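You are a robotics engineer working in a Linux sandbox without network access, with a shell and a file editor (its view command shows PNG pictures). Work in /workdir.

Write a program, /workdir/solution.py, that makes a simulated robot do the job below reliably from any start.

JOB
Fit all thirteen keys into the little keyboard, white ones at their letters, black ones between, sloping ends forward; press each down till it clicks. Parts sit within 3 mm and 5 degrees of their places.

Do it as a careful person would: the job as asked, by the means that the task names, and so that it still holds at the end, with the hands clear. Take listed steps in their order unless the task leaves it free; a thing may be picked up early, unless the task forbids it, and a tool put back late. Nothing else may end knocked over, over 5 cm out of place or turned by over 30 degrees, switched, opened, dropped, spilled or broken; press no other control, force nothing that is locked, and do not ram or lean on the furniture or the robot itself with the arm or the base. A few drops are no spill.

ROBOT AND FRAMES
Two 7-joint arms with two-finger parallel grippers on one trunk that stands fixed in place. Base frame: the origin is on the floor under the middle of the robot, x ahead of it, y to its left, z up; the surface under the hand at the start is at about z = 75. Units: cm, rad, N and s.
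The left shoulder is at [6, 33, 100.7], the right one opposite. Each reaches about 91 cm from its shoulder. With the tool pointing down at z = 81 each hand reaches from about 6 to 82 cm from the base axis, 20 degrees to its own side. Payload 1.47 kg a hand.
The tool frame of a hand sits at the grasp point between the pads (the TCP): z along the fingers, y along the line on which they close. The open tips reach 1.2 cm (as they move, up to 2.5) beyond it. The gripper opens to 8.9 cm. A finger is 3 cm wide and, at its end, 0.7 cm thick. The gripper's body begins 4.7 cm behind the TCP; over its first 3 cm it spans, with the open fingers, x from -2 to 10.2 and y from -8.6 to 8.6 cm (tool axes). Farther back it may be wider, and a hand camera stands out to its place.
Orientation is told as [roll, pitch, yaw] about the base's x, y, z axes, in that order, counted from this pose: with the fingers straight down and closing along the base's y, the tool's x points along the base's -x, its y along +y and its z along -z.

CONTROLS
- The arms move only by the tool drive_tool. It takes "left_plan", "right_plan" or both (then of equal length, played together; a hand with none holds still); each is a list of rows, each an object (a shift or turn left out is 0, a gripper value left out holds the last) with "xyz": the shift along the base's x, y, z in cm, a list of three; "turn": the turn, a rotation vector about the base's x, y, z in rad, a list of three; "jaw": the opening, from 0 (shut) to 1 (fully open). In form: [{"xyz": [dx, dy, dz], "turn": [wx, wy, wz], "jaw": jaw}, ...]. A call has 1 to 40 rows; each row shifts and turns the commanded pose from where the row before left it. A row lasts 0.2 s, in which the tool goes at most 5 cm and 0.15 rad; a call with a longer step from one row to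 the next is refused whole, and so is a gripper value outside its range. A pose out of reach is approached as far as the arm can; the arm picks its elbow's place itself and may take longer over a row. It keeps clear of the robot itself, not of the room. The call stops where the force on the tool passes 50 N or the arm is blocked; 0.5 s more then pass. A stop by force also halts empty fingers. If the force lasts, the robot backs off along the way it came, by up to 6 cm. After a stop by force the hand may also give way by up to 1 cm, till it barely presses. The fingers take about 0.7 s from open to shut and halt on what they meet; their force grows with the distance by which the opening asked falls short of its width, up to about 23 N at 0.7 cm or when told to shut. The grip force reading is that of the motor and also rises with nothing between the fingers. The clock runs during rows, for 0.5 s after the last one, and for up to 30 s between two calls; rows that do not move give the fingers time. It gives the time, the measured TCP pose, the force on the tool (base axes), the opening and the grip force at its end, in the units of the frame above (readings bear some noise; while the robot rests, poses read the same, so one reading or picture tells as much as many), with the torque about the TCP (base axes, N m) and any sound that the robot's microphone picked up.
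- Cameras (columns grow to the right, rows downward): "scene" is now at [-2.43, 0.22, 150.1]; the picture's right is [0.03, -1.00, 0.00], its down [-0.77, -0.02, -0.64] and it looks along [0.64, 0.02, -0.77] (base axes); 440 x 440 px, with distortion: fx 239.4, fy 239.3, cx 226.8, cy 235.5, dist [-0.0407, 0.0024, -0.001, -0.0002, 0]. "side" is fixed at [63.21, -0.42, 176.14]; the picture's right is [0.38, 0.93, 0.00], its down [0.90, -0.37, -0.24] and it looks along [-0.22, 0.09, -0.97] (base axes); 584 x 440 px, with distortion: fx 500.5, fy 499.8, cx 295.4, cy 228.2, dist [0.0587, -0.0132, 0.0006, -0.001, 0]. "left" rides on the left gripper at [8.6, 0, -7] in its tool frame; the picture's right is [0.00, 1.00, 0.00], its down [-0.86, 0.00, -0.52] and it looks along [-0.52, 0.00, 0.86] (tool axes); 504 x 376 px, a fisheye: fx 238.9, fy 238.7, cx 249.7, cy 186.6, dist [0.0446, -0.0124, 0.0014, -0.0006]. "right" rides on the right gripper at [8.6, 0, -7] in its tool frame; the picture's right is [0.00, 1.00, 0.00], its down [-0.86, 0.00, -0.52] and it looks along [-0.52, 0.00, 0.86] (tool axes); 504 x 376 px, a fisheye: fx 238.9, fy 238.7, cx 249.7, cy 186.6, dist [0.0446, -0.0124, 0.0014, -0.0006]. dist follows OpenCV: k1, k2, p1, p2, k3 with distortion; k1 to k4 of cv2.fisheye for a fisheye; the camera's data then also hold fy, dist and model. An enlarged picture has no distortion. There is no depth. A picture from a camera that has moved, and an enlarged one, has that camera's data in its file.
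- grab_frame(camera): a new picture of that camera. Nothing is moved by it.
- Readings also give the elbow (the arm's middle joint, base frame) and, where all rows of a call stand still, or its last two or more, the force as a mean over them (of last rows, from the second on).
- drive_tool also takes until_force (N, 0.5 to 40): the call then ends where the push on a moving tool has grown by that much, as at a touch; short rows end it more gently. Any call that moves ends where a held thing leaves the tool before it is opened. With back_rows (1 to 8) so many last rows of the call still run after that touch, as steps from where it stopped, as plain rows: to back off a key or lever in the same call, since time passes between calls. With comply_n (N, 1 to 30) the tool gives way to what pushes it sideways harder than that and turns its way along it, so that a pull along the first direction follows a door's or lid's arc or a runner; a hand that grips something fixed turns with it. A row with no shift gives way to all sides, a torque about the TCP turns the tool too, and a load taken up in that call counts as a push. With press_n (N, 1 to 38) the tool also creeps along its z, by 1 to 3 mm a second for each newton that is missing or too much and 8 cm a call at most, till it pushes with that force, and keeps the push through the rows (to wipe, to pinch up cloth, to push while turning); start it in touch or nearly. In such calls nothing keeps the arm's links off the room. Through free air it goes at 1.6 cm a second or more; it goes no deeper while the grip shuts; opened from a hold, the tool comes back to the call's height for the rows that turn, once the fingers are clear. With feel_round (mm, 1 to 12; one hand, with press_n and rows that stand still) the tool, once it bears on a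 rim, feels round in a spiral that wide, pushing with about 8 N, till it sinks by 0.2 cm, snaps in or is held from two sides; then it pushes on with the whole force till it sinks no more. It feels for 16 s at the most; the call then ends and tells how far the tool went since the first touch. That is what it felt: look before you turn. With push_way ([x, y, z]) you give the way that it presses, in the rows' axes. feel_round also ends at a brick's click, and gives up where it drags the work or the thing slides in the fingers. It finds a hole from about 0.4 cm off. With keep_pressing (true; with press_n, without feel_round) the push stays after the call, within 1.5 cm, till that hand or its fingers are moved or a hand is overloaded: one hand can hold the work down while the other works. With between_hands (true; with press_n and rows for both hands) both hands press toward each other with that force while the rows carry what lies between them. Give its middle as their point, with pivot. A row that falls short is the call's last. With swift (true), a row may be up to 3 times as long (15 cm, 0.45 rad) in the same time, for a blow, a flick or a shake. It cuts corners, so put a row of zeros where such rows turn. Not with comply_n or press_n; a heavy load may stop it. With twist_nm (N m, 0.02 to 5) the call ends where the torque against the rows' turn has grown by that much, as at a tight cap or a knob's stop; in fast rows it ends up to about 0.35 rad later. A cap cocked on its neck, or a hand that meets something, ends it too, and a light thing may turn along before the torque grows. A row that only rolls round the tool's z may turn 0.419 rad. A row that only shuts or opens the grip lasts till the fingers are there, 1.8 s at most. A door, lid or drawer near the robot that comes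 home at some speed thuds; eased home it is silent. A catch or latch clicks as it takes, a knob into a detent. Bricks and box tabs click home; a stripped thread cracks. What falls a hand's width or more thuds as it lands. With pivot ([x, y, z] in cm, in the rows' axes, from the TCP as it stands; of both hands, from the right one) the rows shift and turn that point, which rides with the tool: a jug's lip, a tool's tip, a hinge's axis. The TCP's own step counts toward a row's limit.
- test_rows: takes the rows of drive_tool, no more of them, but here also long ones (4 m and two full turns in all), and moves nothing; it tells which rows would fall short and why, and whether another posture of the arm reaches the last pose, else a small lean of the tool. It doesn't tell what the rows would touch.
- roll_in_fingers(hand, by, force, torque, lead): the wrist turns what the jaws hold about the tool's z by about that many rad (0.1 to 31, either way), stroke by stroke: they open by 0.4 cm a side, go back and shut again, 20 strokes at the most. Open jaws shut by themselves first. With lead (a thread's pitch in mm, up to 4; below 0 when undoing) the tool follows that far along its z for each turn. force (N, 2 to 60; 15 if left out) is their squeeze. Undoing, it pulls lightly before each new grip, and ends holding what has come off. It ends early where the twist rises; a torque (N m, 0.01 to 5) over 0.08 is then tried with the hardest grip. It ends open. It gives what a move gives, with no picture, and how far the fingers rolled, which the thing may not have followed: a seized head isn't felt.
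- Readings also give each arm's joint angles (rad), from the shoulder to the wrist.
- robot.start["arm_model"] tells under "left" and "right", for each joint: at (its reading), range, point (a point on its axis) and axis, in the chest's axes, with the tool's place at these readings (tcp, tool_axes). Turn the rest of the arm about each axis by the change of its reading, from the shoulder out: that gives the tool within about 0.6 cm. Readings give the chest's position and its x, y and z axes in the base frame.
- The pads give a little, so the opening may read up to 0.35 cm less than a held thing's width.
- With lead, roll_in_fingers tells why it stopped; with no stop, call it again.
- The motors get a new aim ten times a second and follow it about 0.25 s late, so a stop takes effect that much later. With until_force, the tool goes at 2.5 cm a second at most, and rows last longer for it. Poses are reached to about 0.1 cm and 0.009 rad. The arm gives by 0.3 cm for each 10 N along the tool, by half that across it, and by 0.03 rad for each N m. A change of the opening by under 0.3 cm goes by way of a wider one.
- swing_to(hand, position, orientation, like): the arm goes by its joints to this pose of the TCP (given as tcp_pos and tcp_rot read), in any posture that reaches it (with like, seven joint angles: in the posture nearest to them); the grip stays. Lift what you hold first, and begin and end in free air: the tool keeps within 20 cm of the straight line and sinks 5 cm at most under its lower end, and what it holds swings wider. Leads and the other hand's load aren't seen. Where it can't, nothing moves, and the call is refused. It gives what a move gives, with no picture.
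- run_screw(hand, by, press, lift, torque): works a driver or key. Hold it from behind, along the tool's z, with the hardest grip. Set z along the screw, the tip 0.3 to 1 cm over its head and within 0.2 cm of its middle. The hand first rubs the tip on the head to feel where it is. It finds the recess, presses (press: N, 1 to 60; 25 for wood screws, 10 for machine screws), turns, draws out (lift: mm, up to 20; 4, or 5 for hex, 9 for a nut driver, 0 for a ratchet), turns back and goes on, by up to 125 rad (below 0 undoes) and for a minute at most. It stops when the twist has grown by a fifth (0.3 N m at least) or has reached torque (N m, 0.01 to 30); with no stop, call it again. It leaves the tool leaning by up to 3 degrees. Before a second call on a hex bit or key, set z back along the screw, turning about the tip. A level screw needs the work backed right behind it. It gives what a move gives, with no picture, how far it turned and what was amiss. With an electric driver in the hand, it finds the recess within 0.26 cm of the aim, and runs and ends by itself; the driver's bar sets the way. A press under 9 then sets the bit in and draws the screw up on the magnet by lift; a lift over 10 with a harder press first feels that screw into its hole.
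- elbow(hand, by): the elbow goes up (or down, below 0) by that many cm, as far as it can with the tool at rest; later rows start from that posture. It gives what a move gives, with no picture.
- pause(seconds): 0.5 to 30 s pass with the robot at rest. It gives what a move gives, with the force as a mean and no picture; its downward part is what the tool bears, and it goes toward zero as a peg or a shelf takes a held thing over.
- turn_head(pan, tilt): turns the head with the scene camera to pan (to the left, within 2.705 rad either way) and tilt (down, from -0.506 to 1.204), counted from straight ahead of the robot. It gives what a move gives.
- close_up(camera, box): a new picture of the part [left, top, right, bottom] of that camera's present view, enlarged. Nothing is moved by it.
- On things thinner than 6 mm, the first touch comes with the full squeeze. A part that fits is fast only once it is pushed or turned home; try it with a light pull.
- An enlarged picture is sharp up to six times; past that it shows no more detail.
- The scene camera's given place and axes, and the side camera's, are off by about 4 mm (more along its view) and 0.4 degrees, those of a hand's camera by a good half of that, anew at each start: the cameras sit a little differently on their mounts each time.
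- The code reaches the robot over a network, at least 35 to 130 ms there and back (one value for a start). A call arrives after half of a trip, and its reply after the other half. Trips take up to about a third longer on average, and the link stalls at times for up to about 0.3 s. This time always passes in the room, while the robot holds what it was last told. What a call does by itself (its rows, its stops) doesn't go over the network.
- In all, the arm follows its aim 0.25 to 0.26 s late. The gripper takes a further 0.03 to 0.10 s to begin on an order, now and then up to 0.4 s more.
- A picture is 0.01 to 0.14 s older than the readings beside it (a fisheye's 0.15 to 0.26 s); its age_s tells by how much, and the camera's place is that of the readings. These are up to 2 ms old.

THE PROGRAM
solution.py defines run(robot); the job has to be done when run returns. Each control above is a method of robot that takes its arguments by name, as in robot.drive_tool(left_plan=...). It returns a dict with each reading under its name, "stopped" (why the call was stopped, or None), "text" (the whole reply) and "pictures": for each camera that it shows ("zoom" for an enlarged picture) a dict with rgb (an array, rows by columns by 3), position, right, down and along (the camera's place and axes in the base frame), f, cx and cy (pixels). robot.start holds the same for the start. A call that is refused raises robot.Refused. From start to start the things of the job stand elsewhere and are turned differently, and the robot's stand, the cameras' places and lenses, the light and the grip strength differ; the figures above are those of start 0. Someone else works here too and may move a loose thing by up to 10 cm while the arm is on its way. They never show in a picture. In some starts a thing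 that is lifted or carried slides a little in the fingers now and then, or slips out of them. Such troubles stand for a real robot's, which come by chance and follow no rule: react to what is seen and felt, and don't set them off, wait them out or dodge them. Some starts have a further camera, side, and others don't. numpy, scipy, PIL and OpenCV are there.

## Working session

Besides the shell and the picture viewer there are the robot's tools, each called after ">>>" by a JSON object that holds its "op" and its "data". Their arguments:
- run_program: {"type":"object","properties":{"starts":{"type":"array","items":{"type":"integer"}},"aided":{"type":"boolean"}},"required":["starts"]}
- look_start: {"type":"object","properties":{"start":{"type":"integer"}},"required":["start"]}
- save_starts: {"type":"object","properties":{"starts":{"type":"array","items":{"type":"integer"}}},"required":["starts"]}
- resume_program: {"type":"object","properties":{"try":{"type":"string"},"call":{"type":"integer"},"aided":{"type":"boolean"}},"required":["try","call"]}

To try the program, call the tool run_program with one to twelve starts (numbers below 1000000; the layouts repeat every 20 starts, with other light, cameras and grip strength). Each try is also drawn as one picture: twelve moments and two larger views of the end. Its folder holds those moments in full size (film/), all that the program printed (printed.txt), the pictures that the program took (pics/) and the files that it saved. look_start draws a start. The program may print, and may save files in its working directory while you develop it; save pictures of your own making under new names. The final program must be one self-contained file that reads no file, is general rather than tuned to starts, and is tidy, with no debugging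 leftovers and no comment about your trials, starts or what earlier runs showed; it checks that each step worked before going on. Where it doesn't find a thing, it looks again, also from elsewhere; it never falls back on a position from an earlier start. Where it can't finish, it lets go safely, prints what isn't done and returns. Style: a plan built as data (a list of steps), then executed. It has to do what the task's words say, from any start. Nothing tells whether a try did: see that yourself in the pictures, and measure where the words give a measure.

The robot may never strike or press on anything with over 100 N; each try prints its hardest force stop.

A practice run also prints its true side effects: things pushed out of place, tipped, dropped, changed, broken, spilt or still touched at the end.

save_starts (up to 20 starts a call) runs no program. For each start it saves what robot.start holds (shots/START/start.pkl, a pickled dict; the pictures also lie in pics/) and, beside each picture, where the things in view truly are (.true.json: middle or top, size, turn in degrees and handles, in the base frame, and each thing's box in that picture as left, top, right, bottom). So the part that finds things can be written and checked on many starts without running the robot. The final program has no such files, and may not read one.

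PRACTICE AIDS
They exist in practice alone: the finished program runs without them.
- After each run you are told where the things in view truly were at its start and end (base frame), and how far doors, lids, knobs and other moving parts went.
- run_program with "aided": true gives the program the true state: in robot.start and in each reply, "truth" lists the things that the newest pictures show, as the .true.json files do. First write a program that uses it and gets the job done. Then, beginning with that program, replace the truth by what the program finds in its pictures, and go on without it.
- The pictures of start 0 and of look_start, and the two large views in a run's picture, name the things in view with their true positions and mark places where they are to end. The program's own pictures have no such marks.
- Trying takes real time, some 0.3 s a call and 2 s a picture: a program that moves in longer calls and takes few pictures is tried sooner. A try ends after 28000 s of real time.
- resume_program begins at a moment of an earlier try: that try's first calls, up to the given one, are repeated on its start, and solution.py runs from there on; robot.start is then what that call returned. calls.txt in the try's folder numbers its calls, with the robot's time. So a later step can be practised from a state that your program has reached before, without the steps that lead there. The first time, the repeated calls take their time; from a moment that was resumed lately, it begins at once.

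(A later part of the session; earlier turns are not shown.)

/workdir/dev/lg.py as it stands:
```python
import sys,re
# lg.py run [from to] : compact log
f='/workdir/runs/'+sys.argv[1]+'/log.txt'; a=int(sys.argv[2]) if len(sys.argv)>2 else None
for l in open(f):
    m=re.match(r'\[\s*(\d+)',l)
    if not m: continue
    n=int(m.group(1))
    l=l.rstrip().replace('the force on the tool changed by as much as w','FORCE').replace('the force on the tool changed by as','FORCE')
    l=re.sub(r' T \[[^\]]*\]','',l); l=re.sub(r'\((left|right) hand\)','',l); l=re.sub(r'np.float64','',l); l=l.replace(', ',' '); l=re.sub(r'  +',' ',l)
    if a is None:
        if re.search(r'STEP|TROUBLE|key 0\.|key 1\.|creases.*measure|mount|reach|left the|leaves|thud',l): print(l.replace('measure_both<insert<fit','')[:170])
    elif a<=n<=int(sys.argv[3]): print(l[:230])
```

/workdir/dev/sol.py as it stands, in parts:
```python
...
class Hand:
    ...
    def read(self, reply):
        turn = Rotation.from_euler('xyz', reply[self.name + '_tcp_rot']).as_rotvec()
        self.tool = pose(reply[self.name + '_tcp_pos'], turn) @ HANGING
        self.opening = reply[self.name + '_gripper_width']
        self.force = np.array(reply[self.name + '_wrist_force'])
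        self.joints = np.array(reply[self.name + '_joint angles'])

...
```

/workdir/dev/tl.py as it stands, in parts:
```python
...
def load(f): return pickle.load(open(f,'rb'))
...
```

>>> {"op": "run_program", "data": {"starts": [24,25,26,27,28,29,31,32,33,35,37,39], "aided": true}}

```text
start 24: the program ran to its end; ended at 464 s after 311 calls; force stops 0; side effects: none; picture: runs/008_start24/film.png
truly, at the start (base frame, cm): little keyboard middle [54.8, -7.0, 77.8], turned -90.0 degrees; long piano key middle [48.6, -34.0, 76.7], turned -86.0 degrees; long piano key middle [48.6, 14.5, 76.7], turned -93.0 degrees; long piano key middle [48.6, -23.0, 76.7], turned -88.0 degrees; long piano key middle [51.8, 27.5, 76.7], turned 55.0 degrees; long piano key middle [48.6, -39.5, 76.7], turned -92.0 degrees; long piano key middle [48.6, 9.0, 76.7], turned -92.0 degrees; long piano key middle [48.6, 20.0, 76.7], turned -89.0 degrees; long piano key middle [48.6, -28.5, 76.7], turned -93.0 degrees; short piano key middle [63.5, 20.0, 77.2], turned -85.0 degrees; short piano key middle [63.5, -24.5, 77.2], turned -94.0 degrees; short piano key middle [63.5, 10.5, 77.2], turned -96.0 degrees; short piano key middle [63.5, -29.5, 77.2], turned -87.0 degrees; short piano key middle [63.5, -34.5, 77.2], turned -92.0 degrees; work board middle [54.3, -7.0, 75.4], turned -90.0 degrees
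truly, at the end (base frame, cm): little keyboard middle [54.8, -7.0, 77.8], turned -90.0 degrees; long piano key middle [53.3, 1.2, 78.8], turned -90.0 degrees; long piano key middle [53.3, -1.1, 78.8], turned -90.0 degrees; long piano key middle [53.3, -3.5, 78.8], turned -90.0 degrees; long piano key middle [53.3, -5.8, 78.8], turned -90.0 degrees; long piano key middle [53.3, -8.2, 78.8], turned -90.0 degrees; long piano key middle [53.3, -10.5, 78.8], turned -90.0 degrees; long piano key middle [53.3, -12.9, 78.8], turned -90.0 degrees; long piano key middle [53.3, -15.2, 78.8], turned -90.0 degrees; short piano key middle [55.8, 0.3, 79.4], turned -90.0 degrees; short piano key middle [55.8, -6.7, 79.4], turned -90.0 degrees; short piano key middle [55.8, -2.5, 79.4], turned -90.0 degrees; short piano key middle [55.8, -9.4, 79.4], turned -90.0 degrees; short piano key middle [55.8, -12.0, 79.4], turned -90.0 degrees; highest b key middle [70.7, 53.7, 81.0], turned to -0.0 degrees (shut 0.0, open 3.0); top c key middle [71.5, 51.6, 81.0], turned to -0.0 degrees (shut 0.0, open 3.0)
truly, parts that move: highest b key turns from 0 (shut) to 3 (open) degrees: -0 at the start, -0 to -0 on the way, -0 at the end; top c key turns from 0 (shut) to 3 (open) degrees: -0 at the start, -0 to -0 on the way, -0 at the end
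fit B - the fingers did not close on the key
All thirteen keys are in and have clicked.
robot time 463.8 calls 311 pics 62 real 746 cpu 11

start 25: the program ran to its end; ended at 831 s after 428 calls; force stops 0; side effects: none; picture: runs/008_start25/film.png
truly, at the start (base frame, cm): little keyboard middle [60.9, 3.5, 77.8], turned 175.0 degrees; long piano key middle [53.6, -24.0, 76.7], turned -86.0 degrees; long piano key middle [53.6, 24.5, 76.7], turned -93.0 degrees; long piano key middle [53.6, -13.0, 76.7], turned -88.0 degrees; long piano key middle [53.6, 35.5, 76.7], turned -87.0 degrees; long piano key middle [53.6, -29.5, 76.7], turned -92.0 degrees; long piano key middle [53.6, 19.0, 76.7], turned -92.0 degrees; long piano key middle [53.6, 30.0, 76.7], turned -89.0 degrees; long piano key middle [53.6, -18.5, 76.7], turned -93.0 degrees; short piano key middle [68.5, 30.0, 77.2], turned -85.0 degrees; short piano key middle [68.5, -14.5, 77.2], turned -94.0 degrees; short piano key middle [68.5, 20.5, 77.2], turned -96.0 degrees; short piano key middle [68.5, -19.5, 77.2], turned -87.0 degrees; short piano key middle [68.5, -24.5, 77.2], turned -92.0 degrees; work board middle [59.3, 3.0, 75.4], turned -90.0 degrees
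truly, at the end (base frame, cm): little keyboard middle [60.9, 3.5, 77.8], turned 175.0 degrees; long piano key middle [69.2, 4.3, 78.8], turned 176.0 degrees; long piano key middle [66.9, 4.5, 78.8], turned 175.0 degrees; long piano key middle [64.5, 4.7, 78.8], turned 175.0 degrees; long piano key middle [62.2, 4.9, 78.8], turned 176.0 degrees; long piano key middle [59.9, 5.1, 78.8], turned 176.0 degrees; long piano key middle [57.5, 5.3, 78.8], turned 175.0 degrees; long piano key middle [55.2, 5.4, 78.8], turned 175.0 degrees; long piano key middle [52.8, 5.6, 78.8], turned 176.0 degrees; short piano key middle [61.2, 2.5, 79.4], turned 176.0 degrees; short piano key middle [68.5, -14.5, 77.2], turned -94.0 degrees; short piano key middle [65.3, 2.2, 79.4], turned 175.0 degrees; short piano key middle [58.5, 2.7, 79.4], turned 176.0 degrees; short piano key middle [55.0, -12.4, 77.2], turned 180.0 degrees
truly, parts that move: top c key turns from 0 (shut) to 3 (open) degrees: -0 at the start, -0 to -0 on the way, -0 at the end; highest b key turns from 0 (shut) to 3 (open) degrees: -0 at the start, -0 to -0 on the way, -0 at the end
fit B - the key slipped out of the fingers
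fit C# - the hand did not get above the seat
fit C# - the hand did not get above the seat
fit F# - the key is not where it was
fit G# - the key is not where it was
fit A# - the key is not where it was
fit A# - the key is not where it was
Not done: C#, A#
robot time 830.6 calls 428 pics 111 real 1395 cpu 23

start 26: the program ran to its end; ended at 456 s after 297 calls; force stops 0; side effects: none; picture: runs/008_start26/film.png
truly, at the start (base frame, cm): little keyboard middle [54.8, -2.0, 77.8], turned -90.0 degrees; long piano key middle [48.6, -29.0, 76.7], turned -86.0 degrees; long piano key middle [48.6, 19.5, 76.7], turned -93.0 degrees; long piano key middle [48.6, -18.0, 76.7], turned -88.0 degrees; long piano key middle [48.6, 30.5, 76.7], turned -87.0 degrees; long piano key middle [48.6, -34.5, 76.7], turned -92.0 degrees; long piano key middle [48.6, 14.0, 76.7], turned -92.0 degrees; long piano key middle [48.6, 25.0, 76.7], turned -89.0 degrees; long piano key middle [48.6, -23.5, 76.7], turned -93.0 degrees; short piano key middle [63.5, 25.0, 77.2], turned -85.0 degrees; short piano key middle [63.5, -19.5, 77.2], turned -94.0 degrees; short piano key middle [63.5, 15.5, 77.2], turned -96.0 degrees; short piano key middle [63.5, -24.5, 77.2], turned -87.0 degrees; short piano key middle [63.5, -29.5, 77.2], turned -92.0 degrees; work board middle [54.3, -2.0, 75.4], turned -90.0 degrees
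truly, at the end (base frame, cm): little keyboard middle [54.8, -2.0, 77.8], turned -90.0 degrees; long piano key middle [53.3, 6.2, 78.8], turned -90.0 degrees; long piano key middle [53.3, 3.9, 78.8], turned -90.0 degrees; long piano key middle [53.3, 1.5, 78.8], turned -90.0 degrees; long piano key middle [53.3, -0.8, 78.8], turned -90.0 degrees; long piano key middle [53.3, -3.2, 78.8], turned -90.0 degrees; long piano key middle [56.5, 11.3, 76.7], turned -95.0 degrees; long piano key middle [53.3, -7.9, 78.8], turned -90.0 degrees; long piano key middle [53.3, -10.2, 78.8], turned -90.0 degrees; short piano key middle [55.8, 5.3, 79.4], turned -90.0 degrees; short piano key middle [55.8, -1.6, 79.4], turned -90.0 degrees; short piano key middle [55.8, 2.5, 79.4], turned -90.0 degrees; short piano key middle [55.8, -4.3, 79.4], turned -90.0 degrees; short piano key middle [55.8, -7.0, 79.4], turned -90.0 degrees; highest b key middle [70.7, 58.7, 81.0], turned to -0.0 degrees (shut 0.0, open 3.0); top c key middle [71.5, 56.6, 81.0], turned to -0.0 degrees (shut 0.0, open 3.0)
truly, parts that move: highest b key turns from 0 (shut) to 3 (open) degrees: -0 at the start, -0 to -0 on the way, -0 at the end; top c key turns from 0 (shut) to 3 (open) degrees: -0 at the start, -0 to -0 on the way, -0 at the end
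fit A - the key is not where it was
fit A - there is no room for the fingers beside the key
Not done: A
robot time 456.2 calls 297 pics 61 real 697 cpu 11

start 27: the program ran to its end; ended at 460 s after 290 calls; force stops 0; side effects: none; picture: runs/008_start27/film.png
truly, at the start (base frame, cm): little keyboard middle [49.8, 3.0, 77.8], turned -90.0 degrees; long piano key middle [43.6, -24.0, 76.7], turned -86.0 degrees; long piano key middle [43.6, 24.5, 76.7], turned -93.0 degrees; long piano key middle [43.6, -13.0, 76.7], turned -88.0 degrees; long piano key middle [43.6, 35.5, 76.7], turned -87.0 degrees; long piano key middle [43.6, -29.5, 76.7], turned -92.0 degrees; long piano key middle [43.6, 19.0, 76.7], turned -92.0 degrees; long piano key middle [43.6, 30.0, 76.7], turned -89.0 degrees; long piano key middle [43.6, -18.5, 76.7], turned -93.0 degrees; short piano key middle [58.5, 30.0, 77.2], turned -85.0 degrees; short piano key middle [58.5, -14.5, 77.2], turned -94.0 degrees; short piano key middle [60.0, 21.9, 77.2], turned 143.0 degrees; short piano key middle [58.5, -19.5, 77.2], turned -87.0 degrees; short piano key middle [58.5, -24.5, 77.2], turned -92.0 degrees; work board middle [49.3, 3.0, 75.4], turned -90.0 degrees; tumbler middle [76.0, -25.0, 79.6], turned -90.0 degrees
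truly, at the end (base frame, cm): little keyboard middle [49.8, 3.0, 77.8], turned -90.0 degrees; long piano key middle [48.3, 11.2, 78.8], turned -90.0 degrees; long piano key middle [48.3, 8.9, 78.8], turned -90.0 degrees; long piano key middle [48.3, 6.5, 78.8], turned -90.0 degrees; long piano key middle [48.3, 4.2, 78.8], turned -90.0 degrees; long piano key middle [48.3, 1.8, 78.8], turned -90.0 degrees; long piano key middle [48.3, -0.5, 78.8], turned -90.0 degrees; long piano key middle [48.3, -2.9, 78.8], turned -90.0 degrees; long piano key middle [48.3, -5.2, 78.8], turned -90.0 degrees; short piano key middle [50.8, 10.3, 79.4], turned -90.0 degrees; short piano key middle [50.8, 3.3, 79.4], turned -90.0 degrees; short piano key middle [50.8, 7.5, 79.4], turned -90.0 degrees; short piano key middle [50.8, 0.6, 79.4], turned -90.0 degrees; short piano key middle [50.8, -2.0, 79.4], turned -90.0 degrees; top c key middle [66.5, 61.6, 81.0], turned to -0.0 degrees (shut 0.0, open 3.0); highest b key middle [65.7, 63.7, 81.0], turned to -0.0 degrees (shut 0.0, open 3.0)
truly, parts that move: top c key turns from 0 (shut) to 3 (open) degrees: -0 at the start, -0 to -0 on the way, -0 at the end; highest b key turns from 0 (shut) to 3 (open) degrees: -0 at the start, -0 to -0 on the way, -0 at the end
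All thirteen keys are in and have clicked.
robot time 460.3 calls 290 pics 54 real 721 cpu 10

start 28: the program ran to its end; ended at 432 s after 288 calls; force stops 0; side effects: none; picture: runs/008_start28/film.png
truly, at the start (base frame, cm): little keyboard middle [49.8, 3.0, 77.8], turned -90.0 degrees; long piano key middle [43.6, -24.0, 76.7], turned -86.0 degrees; long piano key middle [43.6, 24.5, 76.7], turned -93.0 degrees; long piano key middle [43.6, -13.0, 76.7], turned -88.0 degrees; long piano key middle [43.6, 35.5, 76.7], turned -87.0 degrees; long piano key middle [40.3, -29.8, 76.7], turned 98.0 degrees; long piano key middle [43.6, 19.0, 76.7], turned -92.0 degrees; long piano key middle [43.6, 30.0, 76.7], turned -89.0 degrees; long piano key middle [43.6, -18.5, 76.7], turned -93.0 degrees; short piano key middle [58.5, 30.0, 77.2], turned -85.0 degrees; short piano key middle [58.5, -14.5, 77.2], turned -94.0 degrees; short piano key middle [58.5, 20.5, 77.2], turned -96.0 degrees; short piano key middle [58.5, -19.5, 77.2], turned -87.0 degrees; short piano key middle [59.9, -26.4, 77.2], turned -143.0 degrees; work board middle [49.3, 3.0, 75.4], turned -90.0 degrees
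truly, at the end (base frame, cm): little keyboard middle [49.8, 3.0, 77.8], turned -90.0 degrees; long piano key middle [48.3, 11.2, 78.8], turned -90.0 degrees; long piano key middle [48.3, 8.9, 78.8], turned -90.0 degrees; long piano key middle [48.3, 6.5, 78.8], turned -90.0 degrees; long piano key middle [48.3, 4.2, 78.8], turned -90.0 degrees; long piano key middle [48.3, 1.8, 78.8], turned -90.0 degrees; long piano key middle [48.3, -0.5, 78.8], turned -90.0 degrees; long piano key middle [48.3, -2.9, 78.8], turned -90.0 degrees; long piano key middle [48.3, -5.2, 78.8], turned -90.0 degrees; short piano key middle [50.8, 10.3, 79.4], turned -90.0 degrees; short piano key middle [50.8, 3.3, 79.4], turned -90.0 degrees; short piano key middle [50.8, 7.5, 79.4], turned -90.0 degrees; short piano key middle [50.8, 0.6, 79.4], turned -90.0 degrees; short piano key middle [50.8, -2.1, 79.4], turned -90.0 degrees; top c key middle [66.5, 61.6, 81.0], turned to -0.0 degrees (shut 0.0, open 3.0); highest b key middle [65.7, 63.7, 81.0], turned to -0.0 degrees (shut 0.0, open 3.0)
truly, parts that move: top c key turns from 0 (shut) to 3 (open) degrees: -0 at the start, -0 to -0 on the way, -0 at the end; highest b key turns from 0 (shut) to 3 (open) degrees: -0 at the start, -0 to -0 on the way, -0 at the end
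All thirteen keys are in and have clicked.
robot time 431.7 calls 288 pics 50 real 682 cpu 8

start 29: the program ran to its end; ended at 431 s after 294 calls; force stops 0; side effects: none; picture: runs/008_start29/film.png
truly, at the start (base frame, cm): little keyboard middle [48.3, 3.4, 77.8], turned -86.0 degrees; long piano key middle [43.6, -24.0, 76.7], turned -86.0 degrees; long piano key middle [43.6, 24.5, 76.7], turned -93.0 degrees; long piano key middle [43.6, -13.0, 76.7], turned -88.0 degrees; long piano key middle [43.6, 35.5, 76.7], turned -87.0 degrees; long piano key middle [43.6, -29.5, 76.7], turned -92.0 degrees; long piano key middle [43.6, 19.0, 76.7], turned -92.0 degrees; long piano key middle [43.6, 30.0, 76.7], turned -89.0 degrees; long piano key middle [43.6, -18.5, 76.7], turned -93.0 degrees; short piano key middle [58.5, 30.0, 77.2], turned -85.0 degrees; short piano key middle [58.5, -14.5, 77.2], turned -94.0 degrees; short piano key middle [58.5, 20.5, 77.2], turned -96.0 degrees; short piano key middle [58.5, -19.5, 77.2], turned -87.0 degrees; short piano key middle [58.5, -24.5, 77.2], turned -92.0 degrees; work board middle [49.3, 3.0, 75.4], turned -90.0 degrees
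truly, at the end (base frame, cm): little keyboard middle [48.3, 3.4, 77.8], turned -86.0 degrees; long piano key middle [46.2, 11.5, 78.8], turned -86.0 degrees; long piano key middle [46.4, 9.2, 78.8], turned -86.0 degrees; long piano key middle [46.6, 6.8, 78.8], turned -86.0 degrees; long piano key middle [46.7, 4.5, 78.8], turned -86.0 degrees; long piano key middle [46.9, 2.1, 78.8], turned -86.0 degrees; long piano key middle [47.1, -0.2, 78.8], turned -86.0 degrees; long piano key middle [47.2, -2.6, 78.8], turned -86.0 degrees; long piano key middle [47.4, -4.9, 78.8], turned -86.0 degrees; short piano key middle [48.7, 10.7, 79.4], turned -86.0 degrees; short piano key middle [49.2, 3.8, 79.4], turned -86.0 degrees; short piano key middle [48.9, 7.9, 79.4], turned -86.0 degrees; short piano key middle [49.4, 1.1, 79.4], turned -86.0 degrees; short piano key middle [49.6, -1.6, 79.4], turned -86.0 degrees; top c key middle [66.5, 61.6, 81.0], turned to -0.0 degrees (shut 0.0, open 3.0); highest b key middle [65.7, 63.7, 81.0], turned to -0.0 degrees (shut 0.0, open 3.0)
truly, parts that move: top c key turns from 0 (shut) to 3 (open) degrees: -0 at the start, -0 to -0 on the way, -0 at the end; highest b key turns from 0 (shut) to 3 (open) degrees: -0 at the start, -0 to -0 on the way, -0 at the end
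All thirteen keys are in and have clicked.
robot time 431.4 calls 294 pics 52 real 699 cpu 8

start 31: the program ran to its end; ended at 684 s after 357 calls; force stops 0; side effects: none; picture: runs/008_start31/film.png
truly, at the start (base frame, cm): little keyboard middle [41.9, 2.7, 77.8], turned 10.0 degrees; long piano key middle [33.6, -24.0, 76.7], turned -86.0 degrees; long piano key middle [30.5, 24.6, 76.7], turned 97.0 degrees; long piano key middle [33.6, -13.0, 76.7], turned -88.0 degrees; long piano key middle [33.6, 35.5, 76.7], turned -87.0 degrees; long piano key middle [33.6, -29.5, 76.7], turned -92.0 degrees; long piano key middle [33.6, 19.0, 76.7], turned -92.0 degrees; long piano key middle [33.6, 30.0, 76.7], turned -89.0 degrees; long piano key middle [33.6, -18.5, 76.7], turned -93.0 degrees; short piano key middle [48.5, 30.0, 77.2], turned -85.0 degrees; short piano key middle [48.5, -14.5, 77.2], turned -94.0 degrees; short piano key middle [48.5, 20.5, 77.2], turned -96.0 degrees; short piano key middle [48.5, -19.5, 77.2], turned -87.0 degrees; short piano key middle [48.5, -24.5, 77.2], turned -92.0 degrees; usb stick middle [62.5, 44.5, 75.4], turned -20.0 degrees; work board middle [39.3, 3.0, 75.4], turned -90.0 degrees
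truly, at the end (base frame, cm): little keyboard middle [41.9, 2.5, 77.8], turned 10.0 degrees; long piano key middle [34.1, -0.4, 78.8], turned 10.0 degrees; long piano key middle [34.9, 13.2, 76.8], turned -170.0 degrees; long piano key middle [38.7, 0.4, 78.8], turned 10.0 degrees; long piano key middle [41.0, 0.8, 78.8], turned 10.0 degrees; long piano key middle [43.4, 1.3, 78.8], turned 10.0 degrees; long piano key middle [45.7, 1.7, 78.8], turned 10.0 degrees; long piano key middle [48.0, 2.1, 78.8], turned 10.0 degrees; long piano key middle [50.3, 2.5, 78.8], turned 10.0 degrees; short piano key middle [46.7, 4.4, 79.4], turned 10.0 degrees; short piano key middle [41.4, 3.4, 79.4], turned 10.0 degrees; short piano key middle [44.1, 3.9, 79.4], turned 11.0 degrees; short piano key middle [37.4, 2.6, 79.4], turned 11.0 degrees; short piano key middle [34.6, 2.1, 79.4], turned 11.0 degrees; top c key middle [56.5, 61.6, 81.0], turned to -0.0 degrees (shut 0.0, open 3.0); highest b key middle [55.7, 63.7, 81.0], turned to -0.0 degrees (shut 0.0, open 3.0)
truly, parts that move: top c key turns from 0 (shut) to 3 (open) degrees: -0 at the start, -0 to -0 on the way, -0 at the end; highest b key turns from 0 (shut) to 3 (open) degrees: -0 at the start, -0 to -0 on the way, -0 at the end; highest g key turns from 0 (shut) to 3 (open) degrees: -0 at the start, -0 to -0 on the way, -0 at the end
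fit D - the fingers did not close on the key
fit D - the key slipped out of the fingers
fit G - the key was not found
Not done: D
robot time 684.4 calls 357 pics 84 real 1127 cpu 26

start 32: the program ran to its end; ended at 469 s after 296 calls; force stops 0; side effects: none; picture: runs/008_start32/film.png
truly, at the start (base frame, cm): little keyboard middle [59.8, -2.0, 77.8], turned -90.0 degrees; long piano key middle [53.6, -29.0, 76.7], turned -86.0 degrees; long piano key middle [53.6, 19.5, 76.7], turned -93.0 degrees; long piano key middle [53.6, -18.0, 76.7], turned -88.0 degrees; long piano key middle [53.6, 30.5, 76.7], turned -87.0 degrees; long piano key middle [53.6, -34.5, 76.7], turned -92.0 degrees; long piano key middle [53.6, 14.0, 76.7], turned -92.0 degrees; long piano key middle [53.6, 25.0, 76.7], turned -89.0 degrees; long piano key middle [53.6, -23.5, 76.7], turned -93.0 degrees; short piano key middle [68.5, 25.0, 77.2], turned -85.0 degrees; short piano key middle [68.5, -19.5, 77.2], turned -94.0 degrees; short piano key middle [70.3, 15.5, 77.2], turned -67.0 degrees; short piano key middle [68.5, -24.5, 77.2], turned -87.0 degrees; short piano key middle [70.3, -30.0, 77.2], turned -101.0 degrees; work board middle [59.3, -2.0, 75.4], turned -90.0 degrees
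truly, at the end (base frame, cm): little keyboard middle [59.8, -2.0, 77.8], turned -90.0 degrees; long piano key middle [58.3, 6.2, 78.8], turned -90.0 degrees; long piano key middle [58.3, 3.9, 78.8], turned -90.0 degrees; long piano key middle [58.3, 1.5, 78.8], turned -90.0 degrees; long piano key middle [58.3, -0.8, 78.8], turned -90.0 degrees; long piano key middle [58.3, -3.2, 78.8], turned -90.0 degrees; long piano key middle [58.3, -5.5, 78.8], turned -90.0 degrees; long piano key middle [58.3, -7.9, 78.8], turned -90.0 degrees; long piano key middle [58.3, -10.2, 78.8], turned -90.0 degrees; short piano key middle [60.8, 5.3, 79.4], turned -90.0 degrees; short piano key middle [60.8, -1.7, 79.4], turned -90.0 degrees; short piano key middle [60.8, 2.5, 79.4], turned -90.0 degrees; short piano key middle [60.8, -4.4, 79.4], turned -90.0 degrees; short piano key middle [60.8, -7.0, 79.4], turned -90.0 degrees
truly, parts that move: top c key turns from 0 (shut) to 3 (open) degrees: -0 at the start, -0 to -0 on the way, -0 at the end
fit D - the key slipped out of the fingers
All thirteen keys are in and have clicked.
robot time 468.9 calls 296 pics 56 real 715 cpu 11

start 33: the program ran to its end; ended at 444 s after 281 calls; force stops 0; side effects: none; picture: runs/008_start33/film.png
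truly, at the start (base frame, cm): little keyboard middle [39.8, -7.0, 77.8], turned -90.0 degrees; long piano key middle [33.6, -34.0, 76.7], turned -86.0 degrees; long piano key middle [33.6, 14.5, 76.7], turned -93.0 degrees; long piano key middle [33.6, -23.0, 76.7], turned -88.0 degrees; long piano key middle [29.8, 25.3, 76.7], turned 96.0 degrees; long piano key middle [33.6, -39.5, 76.7], turned -92.0 degrees; long piano key middle [33.6, 9.0, 76.7], turned -92.0 degrees; long piano key middle [33.6, 20.0, 76.7], turned -89.0 degrees; long piano key middle [33.6, -28.5, 76.7], turned -93.0 degrees; short piano key middle [48.5, 20.0, 77.2], turned -85.0 degrees; short piano key middle [48.5, -24.5, 77.2], turned -94.0 degrees; short piano key middle [48.5, 10.5, 77.2], turned -96.0 degrees; short piano key middle [48.5, -29.5, 77.2], turned -87.0 degrees; short piano key middle [48.5, -34.5, 77.2], turned -92.0 degrees; work board middle [39.3, -7.0, 75.4], turned -90.0 degrees; headphone lead middle [66.5, 1.6, 76.0]
truly, at the end (base frame, cm): little keyboard middle [39.8, -7.0, 77.8], turned -90.0 degrees; long piano key middle [38.3, 1.2, 78.8], turned -90.0 degrees; long piano key middle [38.3, -1.1, 78.8], turned -90.0 degrees; long piano key middle [38.3, -3.5, 78.8], turned -90.0 degrees; long piano key middle [38.3, -5.8, 78.8], turned -90.0 degrees; long piano key middle [38.3, -8.2, 78.8], turned -90.0 degrees; long piano key middle [38.3, -10.5, 78.8], turned -90.0 degrees; long piano key middle [38.3, -12.9, 78.8], turned -90.0 degrees; long piano key middle [38.3, -15.2, 78.8], turned -90.0 degrees; short piano key middle [40.8, 0.3, 79.4], turned -90.0 degrees; short piano key middle [40.8, -6.7, 79.4], turned -90.0 degrees; short piano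 key middle [40.8, -2.5, 79.4], turned -90.0 degrees; short piano key middle [40.8, -9.3, 79.4], turned -90.0 degrees; short piano key middle [40.8, -12.0, 79.4], turned -90.0 degrees; highest b key middle [55.7, 53.7, 81.0], turned to -0.0 degrees (shut 0.0, open 3.0); top c key middle [56.5, 51.6, 81.0], turned to -0.0 degrees (shut 0.0, open 3.0)
truly, parts that move: highest b key turns from 0 (shut) to 3 (open) degrees: -0 at the start, -0 to -0 on the way, -0 at the end; top c key turns from 0 (shut) to 3 (open) degrees: -0 at the start, -0 to -0 on the way, -0 at the end
All thirteen keys are in and have clicked.
robot time 444.1 calls 281 pics 53 real 697 cpu 9

start 35: the program ran to its end; ended at 561 s after 345 calls; force stops 0; side effects: none; picture: runs/008_start35/film.png
truly, at the start (base frame, cm): little keyboard middle [59.8, -7.0, 77.8], turned -90.0 degrees; long piano key middle [53.6, -34.0, 76.7], turned -86.0 degrees; long piano key middle [53.6, 14.5, 76.7], turned -93.0 degrees; long piano key middle [53.6, -23.0, 76.7], turned -88.0 degrees; long piano key middle [53.6, 25.5, 76.7], turned -87.0 degrees; long piano key middle [53.6, -39.5, 76.7], turned -92.0 degrees; long piano key middle [53.6, 9.0, 76.7], turned -92.0 degrees; long piano key middle [53.6, 20.0, 76.7], turned -89.0 degrees; long piano key middle [52.7, -29.1, 76.7], turned -91.0 degrees; short piano key middle [69.1, 21.3, 77.2], turned 101.0 degrees; short piano key middle [70.0, -23.7, 77.2], turned 131.0 degrees; short piano key middle [68.5, 10.5, 77.2], turned -96.0 degrees; short piano key middle [68.5, -29.5, 77.2], turned -87.0 degrees; short piano key middle [68.5, -34.5, 77.2], turned -92.0 degrees; work board middle [59.3, -7.0, 75.4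], turned -90.0 degrees
truly, at the end (base frame, cm): little keyboard middle [59.8, -7.0, 77.8], turned -90.0 degrees; long piano key middle [58.3, 1.2, 78.8], turned -90.0 degrees; long piano key middle [58.3, -1.1, 78.8], turned -90.0 degrees; long piano key middle [58.3, -3.5, 78.8], turned -90.0 degrees; long piano key middle [58.3, -5.8, 78.8], turned -90.0 degrees; long piano key middle [58.3, -8.2, 78.8], turned -90.0 degrees; long piano key middle [58.3, -10.5, 78.8], turned -90.0 degrees; long piano key middle [58.3, -12.9, 78.8], turned -90.0 degrees; long piano key middle [58.3, -15.2, 78.8], turned -90.0 degrees; short piano key middle [60.8, 0.3, 79.4], turned -90.0 degrees; short piano key middle [60.8, -6.7, 79.4], turned -90.0 degrees; short piano key middle [60.8, -2.5, 79.4], turned -90.0 degrees; short piano key middle [60.8, -9.4, 79.4], turned -90.0 degrees; short piano key middle [60.8, -12.1, 79.4], turned -90.0 degrees
truly, parts that move: top c key turns from 0 (shut) to 3 (open) degrees: -0 at the start, -0 to -0 on the way, -0 at the end
fit D - the fingers met something on the way down
All thirteen keys are in and have clicked.
robot time 561.0 calls 345 pics 73 real 955 cpu 13

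start 37: the program ran to its end; ended at 529 s after 335 calls; force stops 0; side effects: none; picture: runs/008_start37/film.png
truly, at the start (base frame, cm): little keyboard middle [44.8, 8.0, 77.8], turned -90.0 degrees; long piano key middle [38.6, -19.0, 76.7], turned -86.0 degrees; long piano key middle [38.6, 29.5, 76.7], turned -93.0 degrees; long piano key middle [38.6, -8.0, 76.7], turned -88.0 degrees; long piano key middle [38.6, 40.5, 76.7], turned -87.0 degrees; long piano key middle [38.6, -24.5, 76.7], turned -92.0 degrees; long piano key middle [38.6, 24.0, 76.7], turned -92.0 degrees; long piano key middle [38.6, 35.0, 76.7], turned -89.0 degrees; long piano key middle [38.6, -13.5, 76.7], turned -93.0 degrees; short piano key middle [53.5, 35.0, 77.2], turned -85.0 degrees; short piano key middle [54.5, -8.0, 77.2], turned -118.0 degrees; short piano key middle [53.7, 27.4, 77.2], turned 176.0 degrees; short piano key middle [53.5, -14.5, 77.2], turned -87.0 degrees; short piano key middle [53.5, -19.5, 77.2], turned -92.0 degrees; work board middle [44.3, 8.0, 75.4], turned -90.0 degrees
truly, at the end (base frame, cm): little keyboard middle [44.8, 8.0, 77.8], turned -90.0 degrees; long piano key middle [43.3, 16.2, 78.8], turned -90.0 degrees; long piano key middle [43.3, 13.9, 78.8], turned -90.0 degrees; long piano key middle [38.6, -8.0, 76.7], turned -88.0 degrees; long piano key middle [43.3, 9.2, 78.8], turned -90.0 degrees; long piano key middle [43.3, 6.8, 78.8], turned -90.0 degrees; long piano key middle [43.3, 4.5, 78.8], turned -90.0 degrees; long piano key middle [43.3, 2.1, 78.8], turned -90.0 degrees; long piano key middle [43.3, -0.2, 78.8], turned -90.0 degrees; short piano key middle [45.8, 15.3, 79.4], turned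 -90.0 degrees; short piano key middle [54.5, -8.0, 77.2], turned -118.0 degrees; short piano key middle [45.8, 12.5, 79.4], turned -90.0 degrees; short piano key middle [45.8, 5.6, 79.4], turned -90.0 degrees; short piano key middle [45.8, 3.0, 79.4], turned -90.0 degrees; top c key middle [61.5, 66.6, 81.0], turned to -0.0 degrees (shut 0.0, open 3.0); highest b key middle [60.7, 68.7, 81.0], turned to -0.0 degrees (shut 0.0, open 3.0)
truly, parts that move: top c key turns from 0 (shut) to 3 (open) degrees: -0 at the start, -0 to -0 on the way, -0 at the end; highest b key turns from 0 (shut) to 3 (open) degrees: -0 at the start, -0 to -0 on the way, -0 at the end
fit C - the key slipped out of the fingers
fit E - there is no room for the fingers beside the key
fit E - there is no room for the fingers beside the key
fit F# - the key is not where it was
fit F# - the key is not where it was
Not done: E, F#
robot time 529.2 calls 335 pics 80 real 871 cpu 17

start 39: the program ran to its end; ended at 1014 s after 568 calls; force stops 0; side effects: none; picture: runs/008_start39/film.png
truly, at the start (base frame, cm): little keyboard middle [58.8, -1.7, 77.8], turned 90.0 degrees; long piano key middle [48.6, -29.0, 76.7], turned -86.0 degrees; long piano key middle [48.6, 19.5, 76.7], turned -93.0 degrees; long piano key middle [48.6, -18.0, 76.7], turned -88.0 degrees; long piano key middle [48.5, 32.0, 76.7], turned -104.0 degrees; long piano key middle [48.6, -34.5, 76.7], turned -92.0 degrees; long piano key middle [48.6, 14.0, 76.7], turned -92.0 degrees; long piano key middle [48.6, 25.0, 76.7], turned -89.0 degrees; long piano key middle [48.6, -23.5, 76.7], turned -93.0 degrees; short piano key middle [63.5, 25.0, 77.2], turned -85.0 degrees; short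 piano key middle [63.5, -19.5, 77.2], turned -94.0 degrees; short piano key middle [63.5, 15.5, 77.2], turned -96.0 degrees; short piano key middle [63.5, -24.5, 77.2], turned -87.0 degrees; short piano key middle [63.5, -29.5, 77.2], turned -92.0 degrees; work board middle [54.3, -2.0, 75.4], turned -90.0 degrees
truly, at the end (base frame, cm): little keyboard middle [58.8, -1.7, 77.8], turned 90.0 degrees; long piano key middle [60.4, -9.9, 78.8], turned 91.0 degrees; long piano key middle [60.3, -7.6, 78.8], turned 90.0 degrees; long piano key middle [60.3, -5.2, 78.8], turned 90.0 degrees; long piano key middle [60.3, -2.9, 78.8], turned 90.0 degrees; long piano key middle [60.3, -0.5, 78.8], turned 90.0 degrees; long piano key middle [60.3, 1.8, 78.8], turned 90.0 degrees; long piano key middle [60.3, 4.2, 78.8], turned 90.0 degrees; long piano key middle [57.8, 7.0, 80.5], turned 95.0 degrees; short piano key middle [63.5, 25.0, 77.2], turned -85.0 degrees; short piano key middle [57.9, -6.2, 79.4], turned 90.0 degrees; short piano key middle [63.5, 15.5, 77.2], turned -96.0 degrees; short piano key middle [57.9, -9.0, 79.4], turned 90.0 degrees; short piano key middle [53.6, -16.6, 77.2], turned 89.0 degrees; work board middle [54.3, -2.0, 75.4], turned -90.0 degrees
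truly, parts that move: highest b key turns from 0 (shut) to 3 (open) degrees: -0 at the start, -0 to -0 on the way, -0 at the end; top c key turns from 0 (shut) to 3 (open) degrees: -0 at the start, -0 to -0 on the way, -0 at the end
fit high C - the hand did not get above the seat
fit high C - the key was not found
fit C# - the key does not go onto its pegs
fit F# - the key is not where it was
fit F# - the keyboard was not found
fit G# - the keyboard was not found
fit G# - the keyboard was not found
fit A# - the keyboard was not found
fit A# - the keyboard was not found
withdraw - the keyboard was not found
withdraw - the keyboard was not found
Not done: F#, G#, A#, high C
robot time 1014.0 calls 568 pics 159 real 1952 cpu 44
```

```bash
cd /workdir && for s in 24 25 26 31 32 35 37 39; do echo "== $s"; python3 - <<EOF
import re
L=open('runs/008_start$s/log.txt').read().split('\n')
step='';last=''
for i,l in enumerate(L):
    if 'STEP' in l: step=l.split('STEP')[1]
    if re.match(r'\[.*\]   [lr] ',l): last=re.sub(r' T \[[^\]]*\]|F \[[^\]]*\]|approached as far as the arm can|; the comm.*|the force on the tool.*','',l)
    if 'TROUBLE' in l:
        if 'not found' in l and 'keyboard' in l: continue
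        print(step,'|',l[:70]); print('    ',re.sub(' +',' ',last)[:190])
        if 'slipped' in l:
            m=re.findall(r"\('(.....)', \[([^\]]*)\], ([-0-9.]*), ([-0-9.]*)\)",L[i+1])
            print('     ',[(a[0],b,c,d) for a,b,c,d in m if float(d)>0 or not re.search(r'\.6, .*\.[05], 76.7|\.5, .*\.[05], 77.2',b)])
            print('      picked at',[re.findall(r'\[[^\]]*\]',x)[1] for x in L[:i] if 'set_fingers<pick' in x][-1])
EOF
done
```

```text
== 24
 fit B | [153 240.0] TROUBLE the fingers did not close on the key
     [153 240.0] l set_fingers<pick<fit 2 [49.82, 19.47, 78.92] [0.0, 0.002, 0.03] w 2.42 q7 -2.704 el 128
== 25
 fit B | [150 292.6] TROUBLE the key slipped out of the fingers
     [150 292.6] l move<travel<insert 36 [54.89, 21.69, 84.8] [0.002, -0.003, 1.389] w 0.0 q7 -0.705 el 102 stopped in row 12 (left hand): the held thing left the tool
      []
      picked at [55.03, 29.48, 78.89]
 fit C# | [220 413.9] TROUBLE the hand did not get above the seat
     [220 413.9] r move<travel<insert 16 [68.16, -1.61, 85.78] [0.007, 0.119, -1.309] w 1.22 q7 -0.99 el 105 right hand out of reach, : row 12 (row 12: joint 1 at its 
 fit C# | [252 474.3] TROUBLE the hand did not get above the seat
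     [252 474.3] r move<travel<insert 15 [68.13, -0.95, 85.76] [0.0, 0.124, -1.438] w 1.22 q7 -0.852 el 106 right hand out of reach, : row 12 (row 12: joint 1 at its 
 fit F# | [292 559.0] TROUBLE the key is not where it was
     [291 559.0] r move<travel<inspect 26 [59.32, -13.52, 84.17] [0.0, 0.002, -1.56] w 3.39 q7 -0.572 el 111
 fit G# | [325 625.5] TROUBLE the key is not where it was
     [324 625.5] r move<travel<inspect 13 [59.55, -13.46, 84.19] [-0.002, -0.007, -1.565] w 3.4 q7 -0.585 el 112
 fit A# | [367 705.0] TROUBLE the key is not where it was
     [366 705.0] r move<travel<inspect 27 [55.72, -12.64, 84.34] [0.0, 0.007, 1.428] w 3.38 q7 2.592 el 121
 fit A# | [394 762.1] TROUBLE the key is not where it was
     [393 762.1] r move<travel<inspect 39 [55.81, -12.46, 84.52] [0.002, -0.002, 1.437] w 3.38 q7 2.683 el 118
== 26
 fit A | [125 203.5] TROUBLE the key is not where it was
     [124 203.5] l move<travel<inspect 11 [50.09, 13.56, 84.51] [-0.002, 0.002, -0.003] w 3.4 q7 -2.752 el 128
 fit A | [139 226.3] TROUBLE there is no room for the fingers beside the key
     [138 226.3] l move<travel<inspect 7 [58.2, 11.15, 84.35] [0.0, -0.002, -0.054] w 3.4 q7 -2.841 el 124
== 31
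 fit D | [ 51 112.3] TROUBLE the fingers did not close on the key
     [ 51 112.3] l set_fingers<pick<fit 2 [28.95, 24.57, 78.96] [-0.007, 0.0, -3.039] w 2.47 q7 0.01 el 128
 fit D | [ 71 156.6] TROUBLE the key slipped out of the fingers
     [ 71 156.6] l move<travel<insert 14 [36.06, 8.76, 84.76] [-0.007, 0.002, 2.286] w 0.01 q7 -0.33 el 130 stopped in row 10 (left hand): the held thing left the tool
      []
      picked at [35.46, 22.7, 79.0]
 fit G | [156 317.1] TROUBLE the key was not found
     [155 317.1] l move<travel<overview 11 [35.18, 37.78, 99.71] [0.0, 0.14, -0.002] w 0.01 q7 -2.41 el 114
== 32
 fit D | [ 51  95.6] TROUBLE the key slipped out of the fingers
     [ 51 95.6] l move<travel<insert 9 [58.88, 5.7, 84.88] [-0.002, 0.003, -0.01] w 0.0 q7 -2.782 el 123 stopped in row 8 (left hand): the held thing left the tool
      []
      picked at [54.98, 19.48, 79.01]
== 35
 fit D | [ 49  90.7] TROUBLE the fingers met something on the way down
     [ 49 90.7] l move<pick<fit 4 [55.02, 14.39, 80.09] [0.007, 0.002, -0.065] w 2.47 q7 -3.014 el 125 stopped in row 2 (left hand): 
== 37
 fit C | [ 32  62.2] TROUBLE the key slipped out of the fingers
     [ 32 62.2] r move<rise<travel 7 [39.8, -18.51, 84.75] [-0.003, -0.005, 0.047] w 0.01 q7 -2.777 el 131 stopped in row 7 (right hand): the held thing left the tool
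      []
      picked at [39.81, -18.51, 78.91]
 fit E | [ 86 148.6] TROUBLE there is no room for the fingers beside the key
     [ 85 148.6] r move<travel<inspect 12 [39.92, -8.27, 84.36] [-0.004, -0.002, 0.01] w 3.48 q7 -2.517 el 130
 fit E | [100 171.5] TROUBLE there is no room for the fingers beside the key
     [ 99 171.5] r move<travel<inspect 7 [39.87, -8.36, 84.25] [-0.002, 0.005, 0.012] w 3.46 q7 -2.525 el 130
 fit F# | [265 420.5] TROUBLE the key is not where it was
     [264 420.5] r move<travel<inspect 11 [38.42, -9.78, 84.33] [0.0, 0.0, 0.032] w 3.41 q7 -2.538 el 130
 fit F# | [279 442.5] TROUBLE the key is not where it was
     [278 442.5] r move<travel<inspect 8 [38.02, -10.01, 84.29] [0.0, -0.003, -0.007] w 3.41 q7 -2.494 el 130
== 39
 fit high C | [165 301.4] TROUBLE the hand did not get above the seat
     [165 301.4] r move<travel<insert 26 [58.59, 5.18, 85.13] [-0.003, 0.004, -3.007] w 2.21 q7 1.033 el 106 right hand out of reach, : row 23 (row 23: joint 1 at its 
 fit high C | [212 389.8] TROUBLE the key was not found
     [211 389.8] l move<travel<overview 12 [50.5, 32.75, 99.76] [0.004, 0.141, 0.004] w 0.0 q7 -2.452 el 118
 fit C# | [310 528.2] TROUBLE the key does not go onto its pegs
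     [310 528.2] r move<insert<fit 10 [56.7, -8.97, 83.78] [0.009, 0.304, 3.133] w 1.23 q7 1.033 el 126 stopped in row 4 (right hand): 
 fit F# | [426 710.6] TROUBLE the key is not where it was
     [425 710.6] r move<travel<inspect 26 [53.66, -16.46, 84.25] [0.0, 0.0, 3.131] w 3.38 q7 0.618 el 126
```

```bash
cd /workdir && for s in 24 25 26 31 32 35 37; do echo "== $s"; grep -A1 -E "TROUBLE" runs/008_start$s/log.txt | grep TRUTH | head -2 | cut -c1-330; done; python3 dev/lg.py 008_start24 149 156 | cut -c1-150;  python3 dev/lg.py 008_start35 44 51 | cut -c1-150
```

```text
== 24
== 25
== 26
== 31
== 32
== 35
== 37
[149 233.9] pic 31 [177 12 304 276] look<inspect<fit
[149 233.9] read high C [0.69 0.25] [ 41.7 19.89 75.82 -154.58]
[149 233.9] read B [0.94 0.3] [ 41.71 19.38 75.82 -154.49]
[150 235.4] l move<pick<fit 4 [49.96 19.54 81.92] [0.0 0.002 0.03] F [-0.1 0.3 -1.1] w 2.38 q7 -2.737 el 128
[151 237.7] l move<pick<fit 9 [49.82 19.48 78.92] [0.0 0.002 0.03] F [-0.4 -0.2 0.0] w 2.38 q7 -2.704 el 128
[152 238.8] l set_fingers<pick<fit 2 [49.82 19.48 78.92] [0.0 0.002 0.021] F [-0.1 -0.6 0.0] w 0.01 q7 -2.712 el 128
[153 240.0] l set_fingers<pick<fit 2 [49.82 19.47 78.92] [0.0 0.002 0.03] F [-0.7 -0.2 -0.1] w 2.42 q7 -2.704 el 128
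[153 240.0] TROUBLE the fingers did not close on the key
[155 241.5] pic 32 run<run
[155 241.5] TRUTH [('littl' [54.8 -7.0 77.8] -90.0 0) ('long ' [46.5 12.0 76.7] -82.0 0) ('long ' [48.6 -28.5 76.7] -93.0 0) ('short' [63.5 20.0 77.2]
[156 243.5] l move<rise<park 7 [49.81 19.54 84.8] [0.0 0.002 0.03] F [-0.4 -0.8 0.4] w 2.42 q7 -2.763 el 129
[ 44 83.0] r move<park<travel 15 [32.98 -44.91 97.92] [0.006 -0.002 -1.019] F [-0.9 0.1 0.1] w 0.0 q7 -2.616 el 127
[ 45 86.0] l move<travel<inspect 12 [54.9 14.36 84.37] [-0.004 0.003 -0.056] F [0.0 -0.7 0.4] w 3.49 q7 -2.978 el 126
[ 46 86.0] pic 13 [187 14 314 277] look<inspect<fit
[ 46 86.0] read G [0.69 0.25] [ 46.72 15.17 75.82 -164.86]
[ 46 86.0] read D [0.89 0.29] [ 46.69 14.97 75.82 -163.01]
[ 47 87.7] l move<pick<fit 4 [54.96 14.6 81.86] [-0.002 0.003 -0.056] F [0.9 0.1 0.7] w 2.47 q7 -2.998 el 126
[ 48 89.7] l move<pick<fit 9 [54.97 14.42 80.08] [0.007 0.002 -0.065] F [0.3 0.6 0.7] w 2.47 q7 -3.016 el 125 stopped in row 7 : FORCEas asked; the c
[ 49 90.7] l move<pick<fit 4 [55.02 14.39 80.09] [0.007 0.002 -0.065] F [-0.5 0.3 0.4] w 2.47 q7 -3.014 el 125 stopped in row 2 : FORCEas asked; the c
[ 49 90.7] TROUBLE the fingers met something on the way down
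[ 51 92.4] pic 14 run<run
[ 51 92.4] TRUTH [('littl' [59.8 -7.0 77.8] -90.0 0) ('long ' [62.4 15.5 76.7] -93.0 0) ('long ' [53.6 -23.0 76.7] -88.0 0) ('long ' [53.6 25.5 76.7] 
```

```bash
cd /workdir && cat > dev/tr.py <<'EOF'
import re,sys,pickle,json,glob
import numpy as np
run=sys.argv[1]; s=int(run.split('start')[1])%20
T0=[]
for f in glob.glob(f'/workdir/shots/{s}/pics/*.true.json'): T0+=[(t['centre'],t['yaw']) for t in json.load(open(f))['things'] if 'centre' in t]
L=open(f'/workdir/runs/{run}/log.txt').read().split('\n'); step=''; prev=None
for i,l in enumerate(L):
    if 'STEP' in l: step=l.split('STEP')[1]
    if 'TROUBLE' in l: tr=l
    if 'set_fingers<pick' in l: pk=re.findall(r'\[[^\]]*\]',l)[1]
    if 'TRUTH' in l:
        t=eval(l[l.index('TRUTH')+5:]); ch=[x for x in t if not any(np.abs(np.subtract(x[1],c)).max()<0.25 and abs(x[2]-y)<2 for c,y in T0)]
        if ch!=prev or 'slipped' in tr: print(run,step,tr[:12],tr[20:50],ch,'picked '+pk if 'slipped' in tr else '')
        prev=ch
EOF
for s in 24 25 26 31 32 35 37 39; do python3 dev/tr.py 008_start$s; done
```

```text
008_start24  fit B [153 240.0]  the fingers did not close on t [('long ', [46.5, 12.0, 76.7], -82.0, 0)] 
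008_start25  fit B [150 292.6]  the key slipped out of the fin [('long ', [69.2, 4.3, 78.8], 176.0, 0), ('long ', [66.9, 4.5, 78.8], 175.0, 0), ('long ', [54.0, 24.7, 76.7], -44.0, 0)] picked [55.03, 29.48, 78.89]
008_start25  fit C# [220 413.9]  the hand did not get above the [('short', [68.1, -1.2, 83.5], -165.0, 0)] 
008_start25  fit C# [252 474.3]  the hand did not get above the [('long ', [55.2, 5.4, 78.8], 175.0, 0), ('long ', [52.8, 5.6, 78.8], 176.0, 0), ('short', [59.5, -13.7, 77.2], 180.0, 0), ('short', [68.1, -0.7, 83.4], -172.0, 1)] 
008_start25  fit F# [292 559.0]  the key is not where it was [('long ', [57.5, 5.3, 78.8], 175.0, 0), ('long ', [55.2, 5.4, 78.8], 175.0, 0), ('long ', [52.8, 5.6, 78.8], 176.0, 0), ('short', [59.5, -13.7, 77.2], 180.0, 0), ('short', [55.0, -12.4, 77.2], 180.0, 0)] 
008_start25  fit G# [325 625.5]  the key is not where it was [('long ', [55.2, 5.4, 78.8], 175.0, 0), ('long ', [52.8, 5.6, 78.8], 176.0, 0), ('short', [59.5, -13.7, 77.2], 180.0, 0), ('short', [55.0, -12.4, 77.2], 180.0, 0)] 
008_start25  fit A# [367 705.0]  the key is not where it was [('short', [55.0, -12.4, 77.2], 180.0, 0)] 
008_start25  fit A# [394 762.1]  the key is not where it was [('long ', [55.2, 5.4, 78.8], 175.0, 0), ('long ', [52.8, 5.6, 78.8], 176.0, 0), ('short', [55.0, -12.4, 77.2], 180.0, 0)] 
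008_start26  fit A [125 203.5]  the key is not where it was [('long ', [56.5, 11.3, 76.7], -95.0, 0)] 
008_start31  fit D [ 51 112.3]  the fingers did not close on t [('long ', [37.0, 22.7, 76.7], 97.0, 0)] 
008_start31  fit D [ 71 156.6]  the key slipped out of the fin [('long ', [34.1, -0.5, 78.8], 10.0, 0), ('long ', [34.9, 13.2, 76.8], -170.0, 90)] picked [35.46, 22.7, 79.0]
008_start31  fit G [156 317.1]  the key was not found [('long ', [34.1, -0.4, 78.8], 10.0, 0), ('long ', [34.9, 13.2, 76.8], -170.0, 90), ('long ', [38.7, 0.4, 78.8], 10.0, 0), ('long ', [41.0, 0.8, 78.8], 10.0, 0)] 
008_start32  fit D [ 51  95.6]  the key slipped out of the fin [('long ', [54.2, 17.0, 76.7], -92.0, 0)] picked [54.98, 19.48, 79.01]
008_start35  fit D [ 49  90.7]  the fingers met something on t [('long ', [62.4, 15.5, 76.7], -93.0, 0)] 
008_start37  fit C [ 32  62.2]  the key slipped out of the fin [] picked [39.81, -18.51, 78.91]
008_start37  fit F# [265 420.5]  the key is not where it was [('long ', [43.3, -0.2, 78.8], -90.0, 0)] 
008_start37  fit F# [279 442.5]  the key is not where it was [] 
008_start39  fit high C [165 301.4]  the hand did not get above the [('long ', [60.4, -9.9, 78.8], 91.0, 0), ('long ', [59.9, 5.3, 82.3], 98.0, 0)] 
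008_start39  fit high C [212 389.8]  the key was not found [('long ', [60.3, 4.2, 78.8], 90.0, 0), ('long ', [57.8, 7.0, 80.5], 95.0, 4)] 
008_start39  fit C# [310 528.2]  the key does not go onto its p [('long ', [60.3, 4.2, 78.8], 90.0, 0), ('long ', [57.8, 7.0, 80.5], 95.0, 4), ('short', [57.5, -9.1, 81.5], 90.0, 17)] 
008_start39  fit F# [426 710.6]  the key is not where it was [('long ', [57.8, 7.0, 80.5], 95.0, 4), ('short', [53.6, -16.6, 77.2], 89.0, 0)] 
```

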